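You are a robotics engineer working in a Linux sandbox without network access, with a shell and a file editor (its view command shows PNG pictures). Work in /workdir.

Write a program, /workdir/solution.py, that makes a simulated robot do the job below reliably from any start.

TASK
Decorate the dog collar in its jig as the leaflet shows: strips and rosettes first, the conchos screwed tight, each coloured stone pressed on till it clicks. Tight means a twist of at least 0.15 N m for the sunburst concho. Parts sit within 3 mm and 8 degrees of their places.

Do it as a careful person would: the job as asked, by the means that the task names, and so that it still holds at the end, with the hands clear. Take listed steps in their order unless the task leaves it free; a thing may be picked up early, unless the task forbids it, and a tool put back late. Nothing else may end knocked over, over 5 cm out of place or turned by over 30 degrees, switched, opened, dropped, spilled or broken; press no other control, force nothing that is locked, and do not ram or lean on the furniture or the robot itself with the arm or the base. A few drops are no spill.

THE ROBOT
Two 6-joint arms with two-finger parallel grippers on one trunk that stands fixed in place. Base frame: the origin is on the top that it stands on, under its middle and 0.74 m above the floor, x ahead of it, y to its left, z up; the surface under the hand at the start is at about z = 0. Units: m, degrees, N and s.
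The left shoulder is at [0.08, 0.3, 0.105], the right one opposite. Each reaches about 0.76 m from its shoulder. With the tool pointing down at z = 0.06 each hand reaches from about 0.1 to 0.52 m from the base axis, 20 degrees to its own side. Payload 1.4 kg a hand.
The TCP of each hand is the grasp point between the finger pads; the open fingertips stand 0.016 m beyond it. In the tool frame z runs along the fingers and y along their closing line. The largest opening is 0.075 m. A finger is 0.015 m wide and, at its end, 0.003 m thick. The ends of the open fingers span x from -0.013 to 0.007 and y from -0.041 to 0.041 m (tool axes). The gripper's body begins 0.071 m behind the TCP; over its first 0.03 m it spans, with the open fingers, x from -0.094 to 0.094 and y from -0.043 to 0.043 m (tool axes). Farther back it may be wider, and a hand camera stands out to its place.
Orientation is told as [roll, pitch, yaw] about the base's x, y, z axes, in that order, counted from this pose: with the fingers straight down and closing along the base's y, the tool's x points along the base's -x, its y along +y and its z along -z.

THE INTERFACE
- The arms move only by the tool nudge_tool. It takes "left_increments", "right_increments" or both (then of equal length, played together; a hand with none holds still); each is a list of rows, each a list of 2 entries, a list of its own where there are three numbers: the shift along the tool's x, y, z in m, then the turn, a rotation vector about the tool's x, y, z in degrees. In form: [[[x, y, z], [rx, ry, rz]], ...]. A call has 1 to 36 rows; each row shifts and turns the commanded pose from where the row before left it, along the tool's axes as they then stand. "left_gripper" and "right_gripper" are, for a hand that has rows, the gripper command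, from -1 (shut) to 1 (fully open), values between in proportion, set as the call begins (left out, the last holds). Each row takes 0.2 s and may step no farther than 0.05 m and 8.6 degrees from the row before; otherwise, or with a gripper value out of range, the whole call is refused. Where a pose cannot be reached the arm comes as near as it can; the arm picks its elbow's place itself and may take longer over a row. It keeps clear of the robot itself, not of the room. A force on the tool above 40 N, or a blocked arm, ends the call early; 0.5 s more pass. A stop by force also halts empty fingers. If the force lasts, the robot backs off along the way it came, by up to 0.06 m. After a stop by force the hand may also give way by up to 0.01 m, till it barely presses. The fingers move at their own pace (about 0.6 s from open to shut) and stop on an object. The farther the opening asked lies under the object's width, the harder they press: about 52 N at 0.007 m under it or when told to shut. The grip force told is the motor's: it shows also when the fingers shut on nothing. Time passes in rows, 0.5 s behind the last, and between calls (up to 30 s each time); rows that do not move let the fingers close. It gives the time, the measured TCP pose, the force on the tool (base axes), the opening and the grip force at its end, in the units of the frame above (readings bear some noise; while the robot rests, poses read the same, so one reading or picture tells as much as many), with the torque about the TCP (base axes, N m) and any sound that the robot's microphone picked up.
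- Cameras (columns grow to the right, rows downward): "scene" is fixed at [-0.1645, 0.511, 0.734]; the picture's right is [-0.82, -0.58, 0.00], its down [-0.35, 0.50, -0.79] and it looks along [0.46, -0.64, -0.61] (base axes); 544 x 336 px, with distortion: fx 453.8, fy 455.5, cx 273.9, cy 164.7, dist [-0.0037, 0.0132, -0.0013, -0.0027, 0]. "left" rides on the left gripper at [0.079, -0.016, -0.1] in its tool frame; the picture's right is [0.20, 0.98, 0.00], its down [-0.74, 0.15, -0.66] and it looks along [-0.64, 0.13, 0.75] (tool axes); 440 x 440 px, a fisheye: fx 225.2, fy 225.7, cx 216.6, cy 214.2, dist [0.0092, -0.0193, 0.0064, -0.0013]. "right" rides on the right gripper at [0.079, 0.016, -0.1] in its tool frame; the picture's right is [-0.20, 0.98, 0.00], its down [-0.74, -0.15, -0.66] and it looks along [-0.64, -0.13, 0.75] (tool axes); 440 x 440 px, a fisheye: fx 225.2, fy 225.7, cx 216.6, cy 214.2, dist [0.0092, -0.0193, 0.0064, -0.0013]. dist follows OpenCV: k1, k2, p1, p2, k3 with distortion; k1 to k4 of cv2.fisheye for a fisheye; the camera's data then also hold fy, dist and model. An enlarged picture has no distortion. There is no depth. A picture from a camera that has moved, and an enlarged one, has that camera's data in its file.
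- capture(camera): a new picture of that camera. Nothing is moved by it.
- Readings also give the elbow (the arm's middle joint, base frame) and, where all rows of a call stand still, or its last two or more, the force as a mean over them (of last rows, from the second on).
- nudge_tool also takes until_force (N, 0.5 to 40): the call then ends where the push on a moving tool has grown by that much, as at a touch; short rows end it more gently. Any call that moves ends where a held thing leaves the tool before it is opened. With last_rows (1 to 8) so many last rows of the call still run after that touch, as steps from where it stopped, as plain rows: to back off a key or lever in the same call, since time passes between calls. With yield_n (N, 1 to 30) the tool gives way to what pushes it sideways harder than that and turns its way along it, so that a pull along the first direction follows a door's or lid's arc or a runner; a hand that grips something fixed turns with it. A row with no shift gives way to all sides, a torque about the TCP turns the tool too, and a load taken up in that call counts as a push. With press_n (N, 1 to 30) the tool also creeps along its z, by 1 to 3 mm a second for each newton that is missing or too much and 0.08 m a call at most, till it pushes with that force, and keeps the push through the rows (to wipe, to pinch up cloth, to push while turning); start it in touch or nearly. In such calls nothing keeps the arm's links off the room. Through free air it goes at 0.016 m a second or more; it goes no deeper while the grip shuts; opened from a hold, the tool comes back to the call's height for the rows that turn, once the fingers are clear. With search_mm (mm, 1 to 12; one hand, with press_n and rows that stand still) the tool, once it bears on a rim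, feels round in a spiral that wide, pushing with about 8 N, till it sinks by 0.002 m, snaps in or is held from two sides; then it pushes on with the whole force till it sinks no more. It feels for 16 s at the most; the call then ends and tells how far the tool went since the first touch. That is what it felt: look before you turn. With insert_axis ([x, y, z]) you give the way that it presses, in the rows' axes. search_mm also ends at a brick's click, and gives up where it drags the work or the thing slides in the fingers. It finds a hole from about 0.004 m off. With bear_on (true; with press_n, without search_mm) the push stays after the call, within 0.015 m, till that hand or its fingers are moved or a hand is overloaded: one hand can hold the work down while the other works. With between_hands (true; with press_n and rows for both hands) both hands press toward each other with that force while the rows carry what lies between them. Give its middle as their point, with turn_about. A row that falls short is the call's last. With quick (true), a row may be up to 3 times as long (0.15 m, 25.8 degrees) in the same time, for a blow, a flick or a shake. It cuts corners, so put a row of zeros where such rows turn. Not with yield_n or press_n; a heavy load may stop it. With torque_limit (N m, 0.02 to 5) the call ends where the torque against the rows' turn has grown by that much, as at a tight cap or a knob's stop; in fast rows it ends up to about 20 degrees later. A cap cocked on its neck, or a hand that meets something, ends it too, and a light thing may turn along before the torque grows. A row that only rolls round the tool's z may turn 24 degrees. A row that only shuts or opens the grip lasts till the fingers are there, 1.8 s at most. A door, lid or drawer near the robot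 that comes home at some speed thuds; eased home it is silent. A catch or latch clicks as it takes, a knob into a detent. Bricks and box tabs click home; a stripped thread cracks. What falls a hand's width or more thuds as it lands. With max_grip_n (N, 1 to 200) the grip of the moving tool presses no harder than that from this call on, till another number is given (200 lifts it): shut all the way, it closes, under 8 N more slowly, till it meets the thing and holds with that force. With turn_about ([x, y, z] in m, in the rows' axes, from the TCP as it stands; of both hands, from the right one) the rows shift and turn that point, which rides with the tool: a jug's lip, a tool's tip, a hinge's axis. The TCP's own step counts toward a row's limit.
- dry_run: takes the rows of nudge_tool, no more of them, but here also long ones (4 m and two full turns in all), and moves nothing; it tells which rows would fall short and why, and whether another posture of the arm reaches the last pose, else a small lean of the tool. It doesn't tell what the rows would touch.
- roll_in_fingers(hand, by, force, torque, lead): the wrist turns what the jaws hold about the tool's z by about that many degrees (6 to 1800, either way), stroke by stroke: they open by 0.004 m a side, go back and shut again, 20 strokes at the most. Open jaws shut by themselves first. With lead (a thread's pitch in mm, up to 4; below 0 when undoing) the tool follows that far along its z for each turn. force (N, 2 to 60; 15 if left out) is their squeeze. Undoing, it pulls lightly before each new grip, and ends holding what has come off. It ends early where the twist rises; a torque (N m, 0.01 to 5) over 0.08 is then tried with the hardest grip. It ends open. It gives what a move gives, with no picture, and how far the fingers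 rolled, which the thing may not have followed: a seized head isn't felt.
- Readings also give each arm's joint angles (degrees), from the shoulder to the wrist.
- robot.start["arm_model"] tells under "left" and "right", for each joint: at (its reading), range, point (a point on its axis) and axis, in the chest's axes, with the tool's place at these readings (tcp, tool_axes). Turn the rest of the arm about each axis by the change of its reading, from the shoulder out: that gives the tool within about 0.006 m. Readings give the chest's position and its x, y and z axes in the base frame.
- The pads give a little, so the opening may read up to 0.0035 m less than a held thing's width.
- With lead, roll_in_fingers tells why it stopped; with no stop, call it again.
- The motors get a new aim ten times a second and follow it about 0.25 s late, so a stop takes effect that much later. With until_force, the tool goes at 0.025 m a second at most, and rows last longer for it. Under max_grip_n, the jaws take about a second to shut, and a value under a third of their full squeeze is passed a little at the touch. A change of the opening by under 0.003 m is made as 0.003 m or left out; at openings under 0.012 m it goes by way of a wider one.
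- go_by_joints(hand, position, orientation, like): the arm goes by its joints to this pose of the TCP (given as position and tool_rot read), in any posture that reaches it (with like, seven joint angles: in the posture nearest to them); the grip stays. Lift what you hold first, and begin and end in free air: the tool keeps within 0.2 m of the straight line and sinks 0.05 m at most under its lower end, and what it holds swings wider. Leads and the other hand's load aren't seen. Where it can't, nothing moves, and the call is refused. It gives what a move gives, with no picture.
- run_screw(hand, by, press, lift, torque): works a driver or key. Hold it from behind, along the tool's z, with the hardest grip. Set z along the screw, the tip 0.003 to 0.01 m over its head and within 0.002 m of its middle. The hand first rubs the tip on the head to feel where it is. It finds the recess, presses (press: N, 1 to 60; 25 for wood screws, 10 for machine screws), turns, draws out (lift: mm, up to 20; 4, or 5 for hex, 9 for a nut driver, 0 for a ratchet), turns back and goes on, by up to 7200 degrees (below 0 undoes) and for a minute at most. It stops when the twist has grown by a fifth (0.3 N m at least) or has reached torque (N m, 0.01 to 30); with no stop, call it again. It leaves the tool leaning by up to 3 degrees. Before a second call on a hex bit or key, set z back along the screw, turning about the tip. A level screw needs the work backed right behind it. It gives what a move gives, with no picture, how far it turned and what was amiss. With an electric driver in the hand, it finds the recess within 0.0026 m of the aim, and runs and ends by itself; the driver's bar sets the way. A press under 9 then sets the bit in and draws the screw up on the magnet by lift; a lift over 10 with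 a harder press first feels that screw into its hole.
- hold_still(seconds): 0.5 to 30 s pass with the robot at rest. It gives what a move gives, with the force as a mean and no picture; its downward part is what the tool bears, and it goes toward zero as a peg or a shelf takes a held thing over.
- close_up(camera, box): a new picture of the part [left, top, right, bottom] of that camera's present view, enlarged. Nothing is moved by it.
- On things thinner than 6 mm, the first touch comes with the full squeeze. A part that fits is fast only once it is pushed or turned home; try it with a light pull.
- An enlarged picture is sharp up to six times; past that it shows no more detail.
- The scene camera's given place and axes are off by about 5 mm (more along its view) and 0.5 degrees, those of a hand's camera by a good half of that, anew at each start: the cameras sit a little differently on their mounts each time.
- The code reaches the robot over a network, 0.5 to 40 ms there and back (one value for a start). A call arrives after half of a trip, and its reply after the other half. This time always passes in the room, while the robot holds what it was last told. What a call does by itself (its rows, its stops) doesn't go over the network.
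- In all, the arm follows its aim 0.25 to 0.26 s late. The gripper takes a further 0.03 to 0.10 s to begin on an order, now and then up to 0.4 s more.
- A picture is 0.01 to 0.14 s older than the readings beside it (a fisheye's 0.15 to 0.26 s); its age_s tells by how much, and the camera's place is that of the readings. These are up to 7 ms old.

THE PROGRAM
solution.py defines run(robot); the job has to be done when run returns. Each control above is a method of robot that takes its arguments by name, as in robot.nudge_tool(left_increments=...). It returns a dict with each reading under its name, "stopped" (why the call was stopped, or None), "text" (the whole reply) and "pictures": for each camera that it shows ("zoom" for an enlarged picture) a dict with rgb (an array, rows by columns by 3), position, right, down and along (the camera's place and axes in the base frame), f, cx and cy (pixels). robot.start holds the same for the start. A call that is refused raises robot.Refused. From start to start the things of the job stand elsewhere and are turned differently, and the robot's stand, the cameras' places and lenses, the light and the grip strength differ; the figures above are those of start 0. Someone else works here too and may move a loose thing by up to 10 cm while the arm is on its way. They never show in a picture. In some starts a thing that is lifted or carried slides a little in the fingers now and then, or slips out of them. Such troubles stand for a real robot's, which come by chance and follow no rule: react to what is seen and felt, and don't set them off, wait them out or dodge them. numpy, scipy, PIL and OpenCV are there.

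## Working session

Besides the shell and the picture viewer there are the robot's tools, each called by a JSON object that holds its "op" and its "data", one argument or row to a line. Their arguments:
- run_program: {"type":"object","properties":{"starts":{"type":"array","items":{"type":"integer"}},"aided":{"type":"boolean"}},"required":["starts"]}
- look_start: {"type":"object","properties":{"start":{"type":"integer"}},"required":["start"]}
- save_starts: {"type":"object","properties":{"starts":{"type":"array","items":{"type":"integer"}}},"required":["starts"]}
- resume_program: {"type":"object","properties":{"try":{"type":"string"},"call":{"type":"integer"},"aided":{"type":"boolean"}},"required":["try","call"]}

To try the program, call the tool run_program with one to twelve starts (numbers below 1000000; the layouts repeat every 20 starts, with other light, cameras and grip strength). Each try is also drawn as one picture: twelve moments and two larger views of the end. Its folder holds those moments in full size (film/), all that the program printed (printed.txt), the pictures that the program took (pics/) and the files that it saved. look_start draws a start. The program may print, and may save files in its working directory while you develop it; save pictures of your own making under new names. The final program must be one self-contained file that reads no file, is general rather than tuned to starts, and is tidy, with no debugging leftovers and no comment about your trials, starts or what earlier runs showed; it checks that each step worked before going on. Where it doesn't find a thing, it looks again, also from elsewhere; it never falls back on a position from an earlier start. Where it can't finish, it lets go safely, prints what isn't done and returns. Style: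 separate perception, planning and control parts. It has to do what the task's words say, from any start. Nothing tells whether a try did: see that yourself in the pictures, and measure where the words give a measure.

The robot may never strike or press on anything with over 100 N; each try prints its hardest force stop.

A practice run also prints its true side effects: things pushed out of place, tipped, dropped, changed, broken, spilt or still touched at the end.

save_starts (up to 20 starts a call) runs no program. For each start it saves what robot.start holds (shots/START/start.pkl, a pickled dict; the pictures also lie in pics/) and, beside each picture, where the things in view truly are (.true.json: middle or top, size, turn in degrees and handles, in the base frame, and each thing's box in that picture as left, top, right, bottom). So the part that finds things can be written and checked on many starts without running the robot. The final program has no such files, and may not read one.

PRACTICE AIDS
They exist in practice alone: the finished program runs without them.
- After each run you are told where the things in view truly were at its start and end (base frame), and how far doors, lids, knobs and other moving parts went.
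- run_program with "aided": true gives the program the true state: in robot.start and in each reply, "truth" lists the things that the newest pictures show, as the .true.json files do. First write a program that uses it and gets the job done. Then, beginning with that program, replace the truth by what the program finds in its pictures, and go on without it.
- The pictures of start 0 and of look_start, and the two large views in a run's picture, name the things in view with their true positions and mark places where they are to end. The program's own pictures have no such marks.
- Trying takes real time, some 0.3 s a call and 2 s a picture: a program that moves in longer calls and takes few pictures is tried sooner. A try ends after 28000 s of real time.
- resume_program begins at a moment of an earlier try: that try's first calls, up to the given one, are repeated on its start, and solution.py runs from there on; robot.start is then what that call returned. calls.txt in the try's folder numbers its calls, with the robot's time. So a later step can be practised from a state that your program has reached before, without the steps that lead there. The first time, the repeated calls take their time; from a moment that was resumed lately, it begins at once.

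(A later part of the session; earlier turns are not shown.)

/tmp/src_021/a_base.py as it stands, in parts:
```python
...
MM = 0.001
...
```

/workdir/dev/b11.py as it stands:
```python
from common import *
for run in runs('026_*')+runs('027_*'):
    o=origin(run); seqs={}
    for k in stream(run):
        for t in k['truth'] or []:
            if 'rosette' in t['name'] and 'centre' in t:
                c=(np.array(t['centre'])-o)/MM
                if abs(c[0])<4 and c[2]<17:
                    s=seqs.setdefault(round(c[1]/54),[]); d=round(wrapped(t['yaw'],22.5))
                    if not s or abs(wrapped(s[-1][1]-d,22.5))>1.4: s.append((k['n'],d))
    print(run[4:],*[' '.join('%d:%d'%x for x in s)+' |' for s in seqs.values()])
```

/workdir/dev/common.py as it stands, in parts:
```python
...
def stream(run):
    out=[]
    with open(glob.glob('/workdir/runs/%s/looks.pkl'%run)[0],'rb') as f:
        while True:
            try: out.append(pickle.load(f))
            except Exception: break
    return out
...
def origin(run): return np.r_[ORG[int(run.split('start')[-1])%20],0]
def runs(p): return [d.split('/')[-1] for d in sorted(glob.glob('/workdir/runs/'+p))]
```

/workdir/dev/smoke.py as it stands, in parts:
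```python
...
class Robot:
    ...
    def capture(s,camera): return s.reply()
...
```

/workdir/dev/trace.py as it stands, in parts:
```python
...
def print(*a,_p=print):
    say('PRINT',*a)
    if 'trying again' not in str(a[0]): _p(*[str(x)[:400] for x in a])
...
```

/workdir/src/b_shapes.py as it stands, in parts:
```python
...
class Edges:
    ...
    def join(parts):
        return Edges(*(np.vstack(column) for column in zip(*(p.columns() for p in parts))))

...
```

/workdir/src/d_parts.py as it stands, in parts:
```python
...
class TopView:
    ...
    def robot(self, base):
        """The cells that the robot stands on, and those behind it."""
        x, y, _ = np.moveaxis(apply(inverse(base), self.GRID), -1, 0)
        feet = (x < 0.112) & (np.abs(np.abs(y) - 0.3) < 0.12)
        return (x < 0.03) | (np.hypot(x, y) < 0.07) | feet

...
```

{"op": "run_program", "data": {
  "starts": [138,121,122,123,124,127,129,134,137,140,145,146],
  "aided": true
}}

```text
start 138: the program ran to its end; ended at 2250 s after 872 calls; force stops 0; side effects: none; picture: runs/028_start138/film.png
truly, at the start (base frame, m): leather overlay strip middle [0.38, 0.169, 0.018], turned -89.0 degrees; leather overlay strip middle [0.387, -0.188, 0.018], turned -92.0 degrees; leather rosette middle [0.325, 0.075, 0.018], turned -90.0 degrees; leather rosette middle [0.325, -0.215, 0.018], turned -90.0 degrees; leather rosette middle [0.325, 0.195, 0.018], turned -90.0 degrees; sunburst concho middle [0.449, 0.13, 0.005], turned -103.0 degrees; sunburst concho middle [0.346, -0.101, 0.013], turned -104.0 degrees; sunburst concho middle [0.448, -0.196, 0.005], turned 71.0 degrees; stone stud middle [0.294, -0.312, 0.006], turned 56.0 degrees; stone stud middle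 [0.159, -0.043, 0.006], turned -137.0 degrees; stone stud middle [0.371, 0.083, 0.014], turned 9.0 degrees; stone stud middle [0.361, 0.028, 0.014], turned -126.0 degrees; stone stud middle [0.44, -0.013, 0.006], turned 175.0 degrees; stone stud middle [0.454, 0.028, 0.006], turned 84.0 degrees; knurled pommel nut middle [0.365, 0.405, 0.011], turned 90.0 degrees; leather handle ring middle [0.29, 0.425, 0.007], turned -90.0 degrees
truly, at the end (base frame, m): leather overlay strip middle [0.239, 0.129, 0.015], turned -90.0 degrees; leather overlay strip middle [0.239, -0.127, 0.015], turned -90.0 degrees; leather rosette middle [0.239, 0.054, 0.015], turned -102.0 degrees; leather rosette middle [0.24, 0.0, 0.015], turned -112.0 degrees; leather rosette middle [0.24, -0.053, 0.015], turned -133.0 degrees; sunburst concho middle [0.24, -0.053, 0.022], turned -61.0 degrees; sunburst concho middle [0.24, 0.055, 0.022], turned 58.0 degrees; sunburst concho middle [0.24, 0.001, 0.022], turned 152.0 degrees; stone stud middle [0.24, 0.161, 0.023], turned 57.0 degrees; stone stud middle [0.24, 0.129, 0.023], turned -135.0 degrees; stone stud middle [0.24, 0.097, 0.023], turned 10.0 degrees; stone stud middle [0.24, -0.095, 0.023], turned -124.0 degrees; stone stud middle [0.239, -0.127, 0.023], turned 176.0 degrees; stone stud middle [0.239, -0.159, 0.023], turned 84.0 degrees; leather handle ring middle [0.22, 0.435, 0.007], turned -90.0 degrees; leather handle ring middle [0.29, 0.425, 0.007], turned -90.0 degrees
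The collar is decorated.
calls 872 sim 2249.8 real 3278

start 121: the program ran to its end; ended at 1825 s after 767 calls; force stops 0; side effects: none; picture: runs/028_start121/film.png
truly, at the start (base frame, m): leather overlay strip middle [0.395, 0.209, 0.018], turned -94.0 degrees; leather overlay strip middle [0.385, -0.135, 0.018], turned -90.0 degrees; leather rosette middle [0.325, 0.125, 0.018], turned -90.0 degrees; leather rosette middle [0.325, -0.165, 0.018], turned -90.0 degrees; leather rosette middle [0.325, 0.245, 0.018], turned -90.0 degrees; sunburst concho middle [0.332, 0.358, 0.005], turned 3.0 degrees; sunburst concho middle [0.456, -0.218, 0.005], turned -40.0 degrees; sunburst concho middle [0.448, -0.139, 0.005], turned -163.0 degrees; stone stud middle [0.348, -0.026, 0.014], turned 173.0 degrees; stone stud middle [0.303, -0.083, 0.014], turned -3.0 degrees; stone stud middle [0.351, -0.283, 0.006], turned 166.0 degrees; stone stud middle [0.426, -0.051, 0.006], turned 78.0 degrees; stone stud middle [0.156, 0.174, 0.006], turned -171.0 degrees; stone stud middle [0.44, -0.011, 0.006], turned 160.0 degrees; knurled pommel nut middle [0.365, 0.455, 0.011], turned 90.0 degrees; leather handle ring middle [0.29, 0.475, 0.007], turned -90.0 degrees
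truly, at the end (base frame, m): leather overlay strip middle [0.24, 0.178, 0.015], turned -90.0 degrees; leather overlay strip middle [0.239, -0.078, 0.015], turned -90.0 degrees; leather rosette middle [0.239, -0.004, 0.015], turned -44.0 degrees; leather rosette middle [0.24, 0.05, 0.015], turned -89.0 degrees; leather rosette middle [0.239, 0.104, 0.015], turned -90.0 degrees; sunburst concho middle [0.239, 0.104, 0.022], turned 30.0 degrees; sunburst concho middle [0.239, 0.05, 0.022], turned 43.0 degrees; sunburst concho middle [0.239, -0.004, 0.022], turned -78.0 degrees; stone stud middle [0.239, 0.21, 0.023], turned 173.0 degrees; stone stud middle [0.239, -0.078, 0.023], turned -4.0 degrees; stone stud middle [0.239, 0.146, 0.023], turned 152.0 degrees; stone stud middle [0.239, -0.046, 0.023], turned 78.0 degrees; stone stud middle [0.239, 0.178, 0.023], turned -170.0 degrees; stone stud middle [0.239, -0.11, 0.023], turned 161.0 degrees; leather handle ring middle [0.29, 0.475, 0.007], turned -90.0 degrees; leather handle ring middle [0.22, 0.485, 0.007], turned -90.0 degrees
The collar is decorated.
calls 767 sim 1824.8 real 2684

start 122: the program ran to its end; ended at 2093 s after 895 calls; force stops 0; side effects: none; picture: runs/028_start122/film.png
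truly, at the start (base frame, m): leather overlay strip middle [0.383, 0.051, 0.014], turned -82.0 degrees; leather overlay strip middle [0.379, -0.234, 0.018], turned -83.0 degrees; leather rosette middle [0.325, 0.025, 0.018], turned -90.0 degrees; leather rosette middle [0.325, -0.265, 0.018], turned -90.0 degrees; leather rosette middle [0.325, 0.145, 0.018], turned -90.0 degrees; sunburst concho middle [0.333, 0.258, 0.005], turned -148.0 degrees; sunburst concho middle [0.341, -0.075, 0.013], turned -30.0 degrees; sunburst concho middle [0.336, -0.14, 0.013], turned -87.0 degrees; stone stud middle [0.289, -0.219, 0.006], turned 2.0 degrees; stone stud middle [0.36, -0.031, 0.014], turned -167.0 degrees; stone stud middle [0.453, 0.016, 0.006], turned -134.0 degrees; stone stud middle [0.46, 0.156, 0.006], turned 47.0 degrees; stone stud middle [0.445, -0.225, 0.006], turned -60.0 degrees; stone stud middle [0.344, -0.339, 0.006], turned 151.0 degrees; knurled pommel nut middle [0.365, 0.355, 0.011], turned 90.0 degrees; leather handle ring middle [0.29, 0.375, 0.007], turned -90.0 degrees
truly, at the end (base frame, m): leather overlay strip middle [0.24, 0.078, 0.015], turned -90.0 degrees; leather overlay strip middle [0.239, -0.178, 0.015], turned -90.0 degrees; leather rosette middle [0.24, -0.104, 0.015], turned -134.0 degrees; leather rosette middle [0.24, -0.05, 0.015], turned -91.0 degrees; leather rosette middle [0.239, 0.004, 0.015], turned -45.0 degrees; sunburst concho middle [0.239, -0.104, 0.022], turned 86.0 degrees; sunburst concho middle [0.239, -0.05, 0.022], turned 76.0 degrees; sunburst concho middle [0.239, 0.004, 0.022], turned 104.0 degrees; stone stud middle [0.239, -0.21, 0.023], turned 3.0 degrees; stone stud middle [0.239, 0.078, 0.023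], turned -167.0 degrees; stone stud middle [0.239, -0.146, 0.023], turned -126.0 degrees; stone stud middle [0.239, 0.046, 0.023], turned 48.0 degrees; stone stud middle [0.239, -0.178, 0.023], turned -60.0 degrees; stone stud middle [0.239, 0.11, 0.023], turned 151.0 degrees; dog collar middle [0.239, -0.062, 0.015], turned -90.0 degrees; maul leaflet middle [0.584, 0.57, 0.133], turned -90.0 degrees
The collar is decorated.
calls 895 sim 2093.1 real 3123

start 123: the program ran to its end; ended at 2382 s after 954 calls; force stops 0; side effects: none; picture: runs/028_start123/film.png
truly, at the start (base frame, m): leather overlay strip middle [0.334, 0.009, 0.018], turned -89.0 degrees; leather overlay strip middle [0.337, -0.335, 0.018], turned -82.0 degrees; leather rosette middle [0.275, -0.075, 0.018], turned -90.0 degrees; leather rosette middle [0.275, -0.365, 0.018], turned -90.0 degrees; leather rosette middle [0.275, 0.045, 0.018], turned -90.0 degrees; sunburst concho middle [0.395, -0.036, 0.005], turned -111.0 degrees; sunburst concho middle [0.306, -0.461, 0.005], turned 116.0 degrees; sunburst concho middle [0.381, -0.226, 0.005], turned 68.0 degrees; stone stud middle [0.134, -0.032, 0.006], turned -23.0 degrees; stone stud middle [0.306, -0.134, 0.014], turned 160.0 degrees; stone stud middle [0.266, -0.234, 0.014], turned -159.0 degrees; stone stud middle [0.412, 0.076, 0.006], turned 159.0 degrees; stone stud middle [0.303, -0.249, 0.014], turned 28.0 degrees; stone stud middle [0.398, -0.097, 0.006], turned 107.0 degrees; knurled pommel nut middle [0.315, 0.255, 0.011], turned 90.0 degrees; steel butt ring middle [0.32, 0.33, 0.005], turned -90.0 degrees
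truly, at the end (base frame, m): leather overlay strip middle [0.189, -0.279, 0.015], turned -90.0 degrees; leather overlay strip middle [0.189, -0.022, 0.015], turned -90.0 degrees; leather rosette middle [0.189, -0.096, 0.015], turned -90.0 degrees; leather rosette middle [0.189, -0.151, 0.015], turned -90.0 degrees; leather rosette middle [0.19, -0.205, 0.015], turned -134.0 degrees; sunburst concho middle [0.189, -0.15, 0.022], turned -36.0 degrees; sunburst concho middle [0.19, -0.096, 0.022], turned -62.0 degrees; sunburst concho middle [0.189, -0.204, 0.022], turned 172.0 degrees; stone stud middle [0.19, 0.01, 0.023], turned -22.0 degrees; stone stud middle [0.19, -0.022, 0.023], turned 161.0 degrees; stone stud middle [0.19, -0.054, 0.023], turned -162.0 degrees; stone stud middle [0.189, -0.246, 0.023], turned 130.0 degrees; stone stud middle [0.189, -0.278, 0.023], turned 29.0 degrees; stone stud middle [0.189, -0.31, 0.023], turned 108.0 degrees; leather handle ring middle [0.25, 0.345, 0.007], turned -90.0 degrees; leather handle ring middle [0.24, 0.275, 0.007], turned -90.0 degrees
The collar is decorated.
calls 954 sim 2382.3 real 3457

start 124: the program ran to its end; ended at 2037 s after 815 calls; force stops 0; side effects: none; picture: runs/028_start124/film.png
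truly, at the start (base frame, m): leather overlay strip middle [0.397, 0.115, 0.018], turned -90.0 degrees; leather overlay strip middle [0.354, -0.151, 0.01], turned -97.0 degrees; leather rosette middle [0.325, 0.025, 0.018], turned -90.0 degrees; leather rosette middle [0.325, -0.265, 0.018], turned -90.0 degrees; leather rosette middle [0.325, 0.145, 0.018], turned -90.0 degrees; sunburst concho middle [0.275, 0.232, 0.005], turned 3.0 degrees; sunburst concho middle [0.455, -0.256, 0.005], turned -155.0 degrees; sunburst concho middle [0.451, -0.32, 0.005], turned -149.0 degrees; stone stud middle [0.36, -0.055, 0.014], turned 130.0 degrees; stone stud middle [0.444, 0.07, 0.006], turned 74.0 degrees; stone stud middle [0.451, 0.032, 0.006], turned -84.0 degrees; stone stud middle [0.434, -0.136, 0.006], turned -174.0 degrees; stone stud middle [0.343, 0.239, 0.006], turned -106.0 degrees; stone stud middle [0.152, -0.105, 0.006], turned -76.0 degrees; knurled pommel nut middle [0.365, 0.355, 0.011], turned 90.0 degrees; leather handle ring middle [0.29, 0.375, 0.007], turned -90.0 degrees
truly, at the end (base frame, m): leather overlay strip middle [0.24, 0.077, 0.015], turned -90.0 degrees; leather overlay strip middle [0.239, -0.179, 0.015], turned -90.0 degrees; leather rosette middle [0.24, -0.104, 0.015], turned -113.0 degrees; leather rosette middle [0.24, -0.051, 0.015], turned -90.0 degrees; leather rosette middle [0.24, 0.005, 0.015], turned -91.0 degrees; sunburst concho middle [0.239, 0.004, 0.022], turned 15.0 degrees; sunburst concho middle [0.239, -0.05, 0.022], turned -72.0 degrees; sunburst concho middle [0.239, -0.104, 0.022], turned -74.0 degrees; stone stud middle [0.239, -0.21, 0.023], turned 129.0 degrees; stone stud middle [0.239, -0.178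, 0.023], turned 69.0 degrees; stone stud middle [0.239, -0.146, 0.023], turned -88.0 degrees; stone stud middle [0.239, 0.046, 0.023], turned -172.0 degrees; stone stud middle [0.239, 0.078, 0.023], turned -106.0 degrees; stone stud middle [0.239, 0.11, 0.023], turned -47.0 degrees; leather handle ring middle [0.22, 0.385, 0.007], turned -90.0 degrees; tapered brass ferrule middle [0.225, 0.455, 0.008], turned -90.0 degrees
The collar is decorated.
calls 815 sim 2036.8 real 3130

start 127: the program ran to its end; ended at 1780 s after 750 calls; force stops 0; side effects: none; picture: runs/028_start127/film.png
truly, at the start (base frame, m): leather overlay strip middle [0.335, 0.165, 0.018], turned -90.0 degrees; leather overlay strip middle [0.335, -0.073, 0.01], turned -92.0 degrees; leather rosette middle [0.275, 0.075, 0.018], turned -90.0 degrees; leather rosette middle [0.275, -0.215, 0.018], turned -90.0 degrees; leather rosette middle [0.275, 0.195, 0.018], turned -90.0 degrees; sunburst concho middle [0.187, 0.287, 0.005], turned 160.0 degrees; sunburst concho middle [0.256, -0.046, 0.013], turned 176.0 degrees; sunburst concho middle [0.236, -0.344, 0.005], turned -37.0 degrees; stone stud middle [0.399, -0.227, 0.006], turned 16.0 degrees; stone stud middle [0.393, 0.158, 0.006], turned 1.0 degrees; stone stud middle [0.378, -0.102, 0.006], turned 158.0 degrees; stone stud middle [0.401, 0.047, 0.006], turned -50.0 degrees; stone stud middle [0.243, 0.263, 0.006], turned 116.0 degrees; stone stud middle [0.256, -0.15, 0.014], turned -147.0 degrees; knurled pommel nut middle [0.315, 0.405, 0.011], turned 90.0 degrees; steel butt ring middle [0.32, 0.48, 0.005], turned -90.0 degrees
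truly, at the end (base frame, m): leather overlay strip middle [0.19, 0.127, 0.015], turned -90.0 degrees; leather overlay strip middle [0.19, -0.129, 0.015], turned -90.0 degrees; leather rosette middle [0.189, 0.053, 0.015], turned -44.0 degrees; leather rosette middle [0.19, -0.001, 0.015], turned -90.0 degrees; leather rosette middle [0.189, -0.055, 0.015], turned -136.0 degrees; sunburst concho middle [0.189, -0.001, 0.022], turned 151.0 degrees; sunburst concho middle [0.189, 0.053, 0.022], turned -15.0 degrees; sunburst concho middle [0.189, -0.055, 0.022], turned 134.0 degrees; stone stud middle [0.189, -0.161, 0.023], turned 16.0 degrees; stone stud middle [0.189, -0.129, 0.023], turned 62.0 degrees; stone stud middle [0.189, 0.095, 0.023], turned 159.0 degrees; stone stud middle [0.189, -0.097, 0.023], turned -42.0 degrees; stone stud middle [0.189, 0.127, 0.023], turned 114.0 degrees; stone stud middle [0.189, 0.159, 0.023], turned -177.0 degrees; leather handle ring middle [0.24, 0.425, 0.007], turned -90.0 degrees; knurled pommel nut middle [0.315, 0.405, 0.011], turned 90.0 degrees
The collar is decorated.
calls 750 sim 1780.4 real 2651

start 129: the program ran to its end; ended at 1861 s after 776 calls; force stops 0; side effects: none; picture: runs/028_start129/film.png
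truly, at the start (base frame, m): leather overlay strip middle [0.384, -0.008, 0.017], turned -87.0 degrees; leather overlay strip middle [0.386, -0.281, 0.015], turned -92.0 degrees; leather rosette middle [0.325, -0.075, 0.018], turned -90.0 degrees; leather rosette middle [0.325, -0.365, 0.018], turned -90.0 degrees; leather rosette middle [0.325, 0.045, 0.018], turned -90.0 degrees; sunburst concho middle [0.404, -0.099, 0.013], turned -105.0 degrees; sunburst concho middle [0.452, -0.209, 0.005], turned 85.0 degrees; sunburst concho middle [0.303, -0.167, 0.013], turned -136.0 degrees; stone stud middle [0.174, -0.145, 0.006], turned -178.0 degrees; stone stud middle [0.347, -0.252, 0.014], turned -11.0 degrees; stone stud middle [0.446, -0.296, 0.006], turned -23.0 degrees; stone stud middle [0.193, -0.448, 0.006], turned -27.0 degrees; stone stud middle [0.429, -0.441, 0.006], turned -71.0 degrees; stone stud middle [0.368, -0.145, 0.014], turned -163.0 degrees; knurled pommel nut middle [0.365, 0.255, 0.011], turned 90.0 degrees; steel butt ring middle [0.37, 0.33, 0.005], turned -90.0 degrees
truly, at the end (base frame, m): leather overlay strip middle [0.239, -0.279, 0.015], turned -90.0 degrees; leather overlay strip middle [0.24, -0.024, 0.015], turned -90.0 degrees; leather rosette middle [0.239, -0.097, 0.015], turned -90.0 degrees; leather rosette middle [0.239, -0.151, 0.015], turned -90.0 degrees; leather rosette middle [0.239, -0.205, 0.015], turned -44.0 degrees; sunburst concho middle [0.239, -0.151, 0.022], turned -46.0 degrees; sunburst concho middle [0.239, -0.205, 0.022], turned 139.0 degrees; sunburst concho middle [0.239, -0.097, 0.022], turned -7.0 degrees; stone stud middle [0.239, 0.009, 0.023], turned -177.0 degrees; stone stud middle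 [0.239, -0.023, 0.023], turned -12.0 degrees; stone stud middle [0.239, -0.247, 0.023], turned -25.0 degrees; stone stud middle [0.239, -0.055, 0.023], turned -28.0 degrees; stone stud middle [0.239, -0.279, 0.023], turned -69.0 degrees; stone stud middle [0.239, -0.311, 0.023], turned -162.0 degrees; tapered brass ferrule middle [0.225, 0.355, 0.008], turned -90.0 degrees; leather handle ring middle [0.22, 0.285, 0.007], turned -90.0 degrees
The collar is decorated.
calls 776 sim 1860.9 real 2765

start 134: the program ran to its end; ended at 2062 s after 844 calls; force stops 0; side effects: none; picture: runs/028_start134/film.png
truly, at the start (base frame, m): leather overlay strip middle [0.385, 0.115, 0.018], turned -90.0 degrees; leather overlay strip middle [0.349, -0.149, 0.01], turned -84.0 degrees; leather rosette middle [0.325, 0.025, 0.018], turned -90.0 degrees; leather rosette middle [0.325, -0.265, 0.018], turned -90.0 degrees; leather rosette middle [0.325, 0.145, 0.018], turned -90.0 degrees; sunburst concho middle [0.19, 0.256, 0.005], turned -98.0 degrees; sunburst concho middle [0.334, -0.318, 0.009], turned -118.0 degrees; sunburst concho middle [0.436, -0.208, 0.005], turned 48.0 degrees; stone stud middle [0.405, -0.389, 0.006], turned -86.0 degrees; stone stud middle [0.286, -0.185, 0.006], turned -161.0 degrees; stone stud middle [0.447, -0.117, 0.006], turned -177.0 degrees; stone stud middle [0.442, -0.013, 0.006], turned 130.0 degrees; stone stud middle [0.462, 0.08, 0.006], turned -101.0 degrees; stone stud middle [0.405, 0.193, 0.01], turned 123.0 degrees; knurled pommel nut middle [0.365, 0.355, 0.011], turned 90.0 degrees; leather handle ring middle [0.29, 0.375, 0.007], turned -90.0 degrees
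truly, at the end (base frame, m): leather overlay strip middle [0.24, 0.077, 0.015], turned -90.0 degrees; leather overlay strip middle [0.239, -0.179, 0.015], turned -90.0 degrees; leather rosette middle [0.24, -0.105, 0.015], turned -90.0 degrees; leather rosette middle [0.239, -0.05, 0.015], turned -88.0 degrees; leather rosette middle [0.239, 0.003, 0.015], turned -46.0 degrees; sunburst concho middle [0.24, 0.003, 0.022], turned -91.0 degrees; sunburst concho middle [0.24, -0.105, 0.022], turned -52.0 degrees; sunburst concho middle [0.24, -0.051, 0.022], turned -152.0 degrees; stone stud middle [0.239, 0.109, 0.023], turned -84.0 degrees; stone stud middle [0.24, 0.077, 0.023], turned -164.0 degrees; stone stud middle [0.24, 0.045, 0.023], turned -177.0 degrees; stone stud middle [0.24, -0.147, 0.023], turned 128.0 degrees; stone stud middle [0.24, -0.179, 0.023], turned -130.0 degrees; stone stud middle [0.24, -0.211, 0.023], turned 72.0 degrees; leather handle ring middle [0.22, 0.385, 0.007], turned -90.0 degrees; leather handle ring middle [0.29, 0.375, 0.007], turned -90.0 degrees
The collar is decorated.
calls 844 sim 2061.7 real 3061

start 137: the program ran to its end; ended at 1903 s after 771 calls; force stops 0; side effects: none; picture: runs/028_start137/film.png
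truly, at the start (base frame, m): leather overlay strip middle [0.382, 0.213, 0.018], turned -95.0 degrees; leather overlay strip middle [0.339, -0.082, 0.01], turned -86.0 degrees; leather rosette middle [0.325, 0.125, 0.018], turned -90.0 degrees; leather rosette middle [0.325, -0.165, 0.018], turned -90.0 degrees; leather rosette middle [0.325, 0.245, 0.018], turned -90.0 degrees; sunburst concho middle [0.316, 0.354, 0.005], turned -163.0 degrees; sunburst concho middle [0.45, -0.063, 0.005], turned -178.0 degrees; sunburst concho middle [0.447, -0.155, 0.005], turned 65.0 degrees; stone stud middle [0.364, -0.232, 0.006], turned 67.0 degrees; stone stud middle [0.456, 0.077, 0.006], turned 140.0 degrees; stone stud middle [0.181, -0.104, 0.006], turned 125.0 degrees; stone stud middle [0.339, 0.304, 0.006], turned -174.0 degrees; stone stud middle [0.376, 0.099, 0.014], turned 2.0 degrees; stone stud middle [0.451, 0.018, 0.006], turned -89.0 degrees; knurled pommel nut middle [0.365, 0.455, 0.011], turned 90.0 degrees; leather handle ring middle [0.29, 0.475, 0.007], turned -90.0 degrees
truly, at the end (base frame, m): leather overlay strip middle [0.239, -0.078, 0.015], turned -90.0 degrees; leather overlay strip middle [0.239, 0.179, 0.015], turned -91.0 degrees; leather rosette middle [0.239, 0.104, 0.015], turned -45.0 degrees; leather rosette middle [0.239, 0.05, 0.015], turned -103.0 degrees; leather rosette middle [0.239, -0.004, 0.015], turned -129.0 degrees; sunburst concho middle [0.239, 0.104, 0.022], turned -74.0 degrees; sunburst concho middle [0.239, -0.004, 0.022], turned -108.0 degrees; sunburst concho middle [0.239, 0.05, 0.022], turned -135.0 degrees; stone stud middle [0.239, -0.11, 0.023], turned 68.0 degrees; stone stud middle [0.239, -0.078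, 0.023], turned 142.0 degrees; stone stud middle [0.239, -0.046, 0.023], turned 126.0 degrees; stone stud middle [0.239, 0.146, 0.023], turned -177.0 degrees; stone stud middle [0.239, 0.178, 0.023], turned 2.0 degrees; stone stud middle [0.239, 0.21, 0.023], turned -89.0 degrees; leather handle ring middle [0.29, 0.475, 0.007], turned -90.0 degrees; leather handle ring middle [0.22, 0.485, 0.007], turned -90.0 degrees
The collar is decorated.
calls 771 sim 1903.1 real 2787

start 140: the program ran to its end; ended at 2042 s after 837 calls; force stops 0; side effects: none; picture: runs/028_start140/film.png
truly, at the start (base frame, m): leather overlay strip middle [0.34, 0.042, 0.018], turned -87.0 degrees; leather overlay strip middle [0.346, -0.282, 0.018], turned -90.0 degrees; leather rosette middle [0.275, -0.025, 0.018], turned -90.0 degrees; leather rosette middle [0.275, -0.315, 0.018], turned -90.0 degrees; leather rosette middle [0.275, 0.095, 0.018], turned -90.0 degrees; sunburst concho middle [0.257, 0.239, 0.005], turned 98.0 degrees; sunburst concho middle [0.235, -0.425, 0.005], turned -144.0 degrees; sunburst concho middle [0.255, -0.162, 0.013], turned 159.0 degrees; stone stud middle [0.309, -0.374, 0.006], turned -79.0 degrees; stone stud middle [0.384, -0.301, 0.006], turned -111.0 degrees; stone stud middle [0.285, -0.231, 0.014], turned -171.0 degrees; stone stud middle [0.398, -0.194, 0.006], turned -45.0 degrees; stone stud middle [0.39, -0.012, 0.006], turned 142.0 degrees; stone stud middle [0.315, 0.143, 0.01], turned 160.0 degrees; knurled pommel nut middle [0.315, 0.305, 0.011], turned 90.0 degrees; steel butt ring middle [0.32, 0.38, 0.005], turned -90.0 degrees
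truly, at the end (base frame, m): leather overlay strip middle [0.19, -0.229, 0.015], turned -90.0 degrees; leather overlay strip middle [0.189, 0.027, 0.015], turned -90.0 degrees; leather rosette middle [0.19, -0.047, 0.015], turned -90.0 degrees; leather rosette middle [0.19, -0.101, 0.015], turned -91.0 degrees; leather rosette middle [0.19, -0.154, 0.015], turned -47.0 degrees; sunburst concho middle [0.19, -0.155, 0.022], turned -52.0 degrees; sunburst concho middle [0.19, -0.101, 0.022], turned -1.0 degrees; sunburst concho middle [0.19, -0.047, 0.022], turned -45.0 degrees; stone stud middle [0.189, 0.059, 0.023], turned -80.0 degrees; stone stud middle [0.19, 0.027, 0.023], turned -107.0 degrees; stone stud middle [0.19, -0.005, 0.023], turned -169.0 degrees; stone stud middle [0.19, -0.197, 0.023], turned -45.0 degrees; stone stud middle [0.19, -0.229, 0.023], turned 159.0 degrees; stone stud middle [0.19, -0.261, 0.023], turned 113.0 degrees; leather handle ring middle [0.25, 0.395, 0.007], turned -90.0 degrees; leather handle ring middle [0.24, 0.325, 0.007], turned -90.0 degrees
The collar is decorated.
calls 837 sim 2042.1 real 2962

start 145: the program ran to its end; ended at 2829 s after 1184 calls; force stops 0; side effects: none; picture: runs/028_start145/film.png
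truly, at the start (base frame, m): leather overlay strip middle [0.335, -0.035, 0.018], turned -90.0 degrees; leather overlay strip middle [0.325, -0.384, 0.018], turned -85.0 degrees; leather rosette middle [0.275, -0.125, 0.018], turned -90.0 degrees; leather rosette middle [0.275, -0.415, 0.018], turned -90.0 degrees; leather rosette middle [0.275, -0.005, 0.018], turned -90.0 degrees; sunburst concho middle [0.318, -0.18, 0.013], turned 116.0 degrees; sunburst concho middle [0.248, -0.473, 0.005], turned -84.0 degrees; sunburst concho middle [0.406, -0.281, 0.005], turned 155.0 degrees; stone stud middle [0.281, -0.233, 0.014], turned -134.0 degrees; stone stud middle [0.369, -0.206, 0.01], turned 28.0 degrees; stone stud middle [0.406, -0.215, 0.006], turned -4.0 degrees; stone stud middle [0.241, -0.245, 0.006], turned -144.0 degrees; stone stud middle [0.413, -0.113, 0.006], turned -177.0 degrees; stone stud middle [0.357, -0.485, 0.006], turned 59.0 degrees; steel butt ring middle [0.32, 0.28, 0.005], turned -90.0 degrees; knurled pommel nut middle [0.315, 0.205, 0.011], turned 90.0 degrees
truly, at the end (base frame, m): leather overlay strip middle [0.189, -0.329, 0.015], turned -90.0 degrees; leather overlay strip middle [0.19, -0.073, 0.015], turned -90.0 degrees; leather rosette middle [0.19, -0.147, 0.015], turned -135.0 degrees; leather rosette middle [0.189, -0.201, 0.015], turned -91.0 degrees; leather rosette middle [0.189, -0.255, 0.015], turned -91.0 degrees; sunburst concho middle [0.19, -0.147, 0.022], turned -56.0 degrees; sunburst concho middle [0.19, -0.255, 0.022], turned -1.0 degrees; sunburst concho middle [0.19, -0.201, 0.022], turned 88.0 degrees; stone stud middle [0.19, -0.041, 0.023], turned -133.0 degrees; stone stud middle [0.189,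 -0.329, 0.023], turned 18.0 degrees; stone stud middle [0.19, -0.105, 0.023], turned -3.0 degrees; stone stud middle [0.189, -0.297, 0.023], turned 173.0 degrees; stone stud middle [0.19, -0.073, 0.023], turned -178.0 degrees; stone stud middle [0.189, -0.361, 0.023], turned 59.0 degrees; leather handle ring middle [0.25, 0.295, 0.007], turned -90.0 degrees; leather handle ring middle [0.24, 0.225, 0.007], turned -90.0 degrees
The collar is decorated.
calls 1184 sim 2829.5 real 4036

start 146: the program ran to its end; ended at 2390 s after 897 calls; force stops 0; side effects: none; picture: runs/028_start146/film.png
truly, at the start (base frame, m): leather overlay strip middle [0.375, 0.209, 0.018], turned -86.0 degrees; leather overlay strip middle [0.357, -0.07, 0.01], turned -99.0 degrees; leather rosette middle [0.325, 0.125, 0.018], turned -90.0 degrees; leather rosette middle [0.325, -0.165, 0.018], turned -90.0 degrees; leather rosette middle [0.325, 0.245, 0.018], turned -90.0 degrees; sunburst concho middle [0.431, 0.223, 0.005], turned -69.0 degrees; sunburst concho middle [0.292, -0.091, 0.01], turned 27.0 degrees; sunburst concho middle [0.359, -0.235, 0.005], turned -131.0 degrees; stone stud middle [0.433, -0.09, 0.006], turned 35.0 degrees; stone stud middle [0.395, 0.038, 0.014], turned -136.0 degrees; stone stud middle [0.284, 0.079, 0.006], turned -84.0 degrees; stone stud middle [0.408, -0.281, 0.006], turned -11.0 degrees; stone stud middle [0.376, 0.096, 0.014], turned -102.0 degrees; stone stud middle [0.452, -0.026, 0.006], turned 7.0 degrees; knurled pommel nut middle [0.365, 0.455, 0.011], turned 90.0 degrees; leather handle ring middle [0.29, 0.475, 0.007], turned -90.0 degrees
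truly, at the end (base frame, m): leather overlay strip middle [0.239, 0.178, 0.015], turned -90.0 degrees; leather overlay strip middle [0.239, -0.079, 0.015], turned -90.0 degrees; leather rosette middle [0.239, 0.103, 0.015], turned -45.0 degrees; leather rosette middle [0.239, 0.049, 0.015], turned -89.0 degrees; leather rosette middle [0.239, -0.004, 0.015], turned -136.0 degrees; sunburst concho middle [0.239, 0.103, 0.022], turned -9.0 degrees; sunburst concho middle [0.239, -0.005, 0.022], turned -120.0 degrees; sunburst concho middle [0.239, 0.049, 0.022], turned 31.0 degrees; stone stud middle [0.239, -0.111, 0.023], turned 36.0 degrees; stone stud middle [0.239, -0.079, 0.023], turned -136.0 degrees; stone stud middle [0.239, -0.047, 0.023], turned -78.0 degrees; stone stud middle [0.239, 0.145, 0.023], turned -40.0 degrees; stone stud middle [0.239, 0.177, 0.023], turned -104.0 degrees; stone stud middle [0.239, 0.209, 0.023], turned 6.0 degrees; leather handle ring middle [0.29, 0.475, 0.007], turned -90.0 degrees; leather handle ring middle [0.22, 0.485, 0.007], turned -90.0 degrees
The collar is decorated.
calls 897 sim 2390.4 real 3463
```

```bash
cd /workdir/dev && sed -i "s/runs('026_\*')+runs('027_\*')/runs(sys.argv[1])/; 1a import sys" b11.py && python3 b11.py '028_*'; cd ../runs; sed -n 345,358p 028_start137/calls.txt | cut -c1-260; grep -h " collar " 028_*/verbose.txt | sed 's/[][]/ /g' | awk '{x=$3; n[sprintf("%.1f",int(x*5+(x>0?0.5:-0.5))/5)]++} END{for(k in n) print k,n[k]}' | sort -n | tr '\n' ';'; grep -c TROUBLE 028_*/verbose.txt
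```

```text
start121 167:0 | 195:0 435:2 | 220:0 483:2 |
start122 146:0 | 172:0 | 200:0 |
start123 164:0 | 192:0 | 255:0 |
start124 203:0 | 236:0 | 263:0 292:-2 411:0 |
start127 142:0 | 173:0 | 202:0 |
start129 173:0 | 200:0 | 228:0 251:2 |
start134 138:-1 | 205:0 477:2 | 259:0 |
start137 149:0 | 196:0 413:2 436:10 | 228:0 493:5 |
start138 143:0 297:4 330:-11 352:10 380:-11 472:10 631:-11 641:10 658:-11 808:10 | 172:0 | 234:0 547:2 |
start140 151:0 | 179:0 | 217:0 491:-2 |
start145 200:0 | 228:0 | 362:0 |
start146 188:0 | 221:0 | 250:0 |
345 795.2 s close_up
346 803.7 s nudge_tool
347 809.6 s nudge_tool
348 809.7 s capture
349 809.7 s close_up
350 817.7 s nudge_tool
351 821.0 s nudge_tool
352 828.0 s nudge_tool
353 829.9 s nudge_tool
354 831.2 s nudge_tool
355 833.6 s nudge_tool
356 841.1 s nudge_tool
357 841.1 s capture
358 841.2 s close_up
-1.2 13;-1.0 59;-0.8 94;-0.6 112;-0.4 126;-0.2 119;-0.0 72;0.0 12;0.2 104;0.4 113;0.6 85;0.8 61;1.0 22;1.2 26;1.4 11;1.6 2;028_start121/verbose.txt:0
028_start122/verbose.txt:0
028_start123/verbose.txt:2
028_start124/verbose.txt:0
028_start127/verbose.txt:0
028_start129/verbose.txt:0
028_start134/verbose.txt:1
028_start137/verbose.txt:0
028_start138/verbose.txt:0
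028_start140/verbose.txt:0
028_start145/verbose.txt:1
028_start146/verbose.txt:1
```

```bash
cd /workdir/runs; grep -h TROUBLE 028_*/verbose.txt; for x in "028_start138 283 332" "028_start137 400 438"; do set -- $x; echo == $1; awk -v a=$2 -v b=$3 '$1>=a && $1<=b' $1/verbose.txt | grep -E "stroke|on concho|PART|DONE|TROUBLE|settle|collar|look" | cut -c1-120; done
```

```text
801 TROUBLE the fingers didn't get down beside the stone
820 TROUBLE the fingers didn't get down beside the stone
133 TROUBLE the left hand was stopped: stopped in row 5 (left hand): the held thing left the tool; the commanded pose is now the measured one
318 TROUBLE the rosette didn't find its pin
480 TROUBLE a concho is on the pin already
== 028_start138
283   stroke h=19.3 225 [-3, 7, 6] 0.0256
287   look r [-0.2  0.4  0.1  0.0 -0.1  0.0] 0.90
287   collar [ 0.5 -1.7  0.9 -0.0 -0.5 -0.1] 0.57
287   on concho [ 0.0 -0.0  1.7  0.1 -0.1  1.7] 0.71
288   settle [-0.6 -0.7 -0.6 -0.1  0.0  0.0] F [-0.2 -1.8 -1.4] q [13, -2, 36, -9, 9, 8] [-10, -2, -22, 6, -8, -7]
293   stroke h=18.8 225 [-2, 4, 4] 0.0262
297   look r [ 0.4  0.6 -0.1  0.0  0.0  0.0] 0.86
297   collar [ 0.8 -1.3  0.9 -0.1 -0.6  0.0] 0.63
297   on concho [ 0.1 -0.0  1.2  0.2 -0.2 18.8] 0.72
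298   settle [ 0.9  0.4  0.4  0.1  0.0 -0.1] F [-0.5  0.0  0.8] q [-3, 6, 6, -4, 0, -1] [-5, -4, -15, 5, -5, -4]
303   stroke h=18.3 225 [2, 8, 6] 0.0255
307   look r [ 0.1  0.5 -0.4 -0.1 -0.0 -0.1] 0.89
307   collar [ 0.7 -1.7  0.9  0.0 -0.7 -0.0] 0.59
307   on concho [ 0.0 -0.0  0.7  0.0  0.1  2.4] 0.73
308   settle [ 0.7 -0.5 -0.7 -0.1  0.1 -0.1] F [0.3 0.2 0.3] q [-9, 18, 9, 4, -1, -2] [1, -9, -13, 1, -2, -1]
326   stroke h=17.8 225 [-3, 8, 0, 6, 8, 7, 4, 5, 3, 7, 7, 10, 4, 7, 3, 7] 0.026
330   look r [-0.3  0.1  0.2 -0.0  0.0  0.1] 0.89
330   collar [ 0.8 -1.1  0.8 -0.0 -0.6 -0.0] 0.63
330   on concho [ 0.0 -0.1  0.2  0.0  0.0 -9.7] 0.73
331   settle [-0.3 -0.1  0.2  0.1 -0.1  0.0] F [-0.4 -1.2 -1.4] q [4, -7, 33, -17, 4, 5] [-1, -3, -21, 8, -3, -3]
== 028_start137
403   look r [ 0.7 -0.8  0.6  0.0 -0.2 -0.2] 0.89
403   collar [ 0.2 -0.4  0.9 -0.3 -0.3 -0.1] 0.62
403   on concho [ 0.1 -0.1  1.3  0.4 -0.3  2.4] 0.74
404   settle [ 0.6 -0.2  0.9  0.0  0.1 -0.3] F [-1.4 -1.8 -1.2] q [-4, 6, -18, 33, -10, 7] [-4, -6, 2, -17, 2, 4]
409   stroke h=18.4 225 [-6, 5, 4] 0.0261
413   look r [-0.9  0.8 -1.2 -0.2  0.2 -0.0] 0.89
413   collar [ 0.7  0.3  0.9 -0.2 -0.3  0.2] 0.64
413   on concho [ 0.2 -0.1  0.8  0.3 -0.4 20.3] 0.75
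414   settle [ 0.1 -0.1 -0.4 -0.1 -0.1  0.1] F [ 0.0 -0.3 -0.6] q [6, 7, 6, 11, 9, -15] [-5, -6, -1, -14, -2, 8]
432   stroke h=17.9 225 [-3, 7, 7, 4, 4, 9, 9, 4, 7, 7, 0, 7, 6, 4, 2, 5] 0.0254
436   look r [ 0.4 -0.6  0.8  0.2  0.1  0.2] 0.88
436   collar [ 0.7 -0.2  0.9 -0.2 -0.4  0.1] 0.62
436   on concho [ 0.1 -0.0  0.3  0.4 -0.1  2.2] 0.77
437   settle [ 0.7  0.2 -1.3  0.1  0.0 -0.2] F [ 0.1 -1.3  0.0] q [-4, 21, 9, -15, -1, 8] [-2, -12, -4, -3, -1, 2]
```

```bash
cd /workdir && cat > dev/u1.py <<'EOF'
from common import *
import sys
for name in sys.argv[1:]:
  for run in runs(name):
    o=origin(run); seqs={}
    for k in stream(run):
        for t in k['truth'] or []:
            if 'rosette' in t['name'] and 'centre' in t:
                c=(np.array(t['centre'])-o)/MM
                if abs(c[0])<4 and c[2]<17:
                    s=seqs.setdefault(round(c[1]/54),[]); d=round(t['yaw'])
                    if not s or abs(s[-1][1]-d)>1.4: s.append((k['n'],d))
    print(run[4:],*[' '.join('%d:%d'%x for x in s)+' |' for s in seqs.values()])
EOF
cd dev && python3 u1.py 028_start137 028_start138 026_start106 027_start112 027_start115 027_start126; cd .. && cat > solution.py <<'EOF'
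def run(robot):
    r = robot.capture(camera="right")
    print([(t["centre"], t["yaw"], t.get("tilt")) for t in r["truth"] if "rosette" in t["name"]])
EOF
```

```text
start137 149:-45 | 196:-112 413:-110 436:-103 | 228:-135 493:-130 |
start138 143:-112 297:-108 330:-101 | 172:-113 | 234:-135 547:-133 |
start106 288:-45 | 320:-90 535:-66 558:-57 | 345:-135 |
start112 139:-90 234:-83 244:-81 264:-75 274:-63 297:-55 | 177:-90 | 204:-90 529:-88 |
start115 136:-69 | 163:-90 370:-87 392:-81 | 200:-134 |
start126 136:-68 | 163:-90 398:-76 | 190:-134 497:-132 |
```

{"op": "resume_program", "data": {
  "try": "028_start138",
  "call": 326,
  "aided": true
}}

```text
start 138: the program ran to its end; ended at 749 s after 1 calls; force stops 0; side effects: collar concho2 is still touched; picture: runs/029_start138/film.png
truly, at the start (base frame, m): leather overlay strip middle [0.38, 0.169, 0.018], turned -89.0 degrees; leather overlay strip middle [0.387, -0.188, 0.018], turned -92.0 degrees; leather rosette middle [0.325, 0.075, 0.018], turned -90.0 degrees; leather rosette middle [0.325, -0.215, 0.018], turned -90.0 degrees; leather rosette middle [0.325, 0.195, 0.018], turned -90.0 degrees; sunburst concho middle [0.449, 0.13, 0.005], turned -103.0 degrees; sunburst concho middle [0.346, -0.101, 0.013], turned -104.0 degrees; sunburst concho middle [0.448, -0.196, 0.005], turned 71.0 degrees; stone stud middle [0.294, -0.312, 0.006], turned 56.0 degrees; stone stud middle [0.159, -0.043, 0.006], turned -137.0 degrees; stone stud middle [0.371, 0.083, 0.014], turned 9.0 degrees; stone stud middle [0.361, 0.028, 0.014], turned -126.0 degrees; stone stud middle [0.44, -0.013, 0.006], turned 175.0 degrees; stone stud middle [0.454, 0.028, 0.006], turned 84.0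 degrees; knurled pommel nut middle [0.365, 0.405, 0.011], turned 90.0 degrees; leather handle ring middle [0.29, 0.425, 0.007], turned -90.0 degrees
truly, at the end (base frame, m): leather overlay strip middle [0.241, 0.129, 0.015], turned -90.0 degrees; leather overlay strip middle [0.24, -0.127, 0.015], turned -90.0 degrees; leather rosette middle [0.24, 0.054, 0.015], turned -108.0 degrees; leather rosette middle [0.241, 0.001, 0.015], turned -113.0 degrees; leather rosette middle [0.241, -0.053, 0.015], turned -136.0 degrees; sunburst concho middle [0.449, 0.13, 0.005], turned -103.0 degrees; sunburst concho middle [0.241, 0.054, 0.022], turned 170.0 degrees; sunburst concho middle [0.448, -0.196, 0.005], turned 71.0 degrees; stone stud middle [0.159, -0.043, 0.006], turned -137.0 degrees; stone stud middle [0.371, 0.083, 0.014], turned 9.0 degrees; stone stud middle [0.361, 0.028, 0.014], turned -126.0 degrees; stone stud middle [0.44, -0.013, 0.006], turned 175.0 degrees; stone stud middle [0.454, 0.028, 0.006], turned 84.0 degrees; dog collar middle [0.241, -0.012, 0.015], turned -90.0 degrees; leather handle ring middle [0.22, 0.435, 0.007], turned -90.0 degrees; leather handle ring middle [0.29, 0.425, 0.007], turned -90.0 degrees
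[([0.24, 0.054, 0.015], -108.0, 0), ([0.241, 0.001, 0.015], -113.0, 0), ([0.241, -0.053, 0.015], -136.0, 0)]
```

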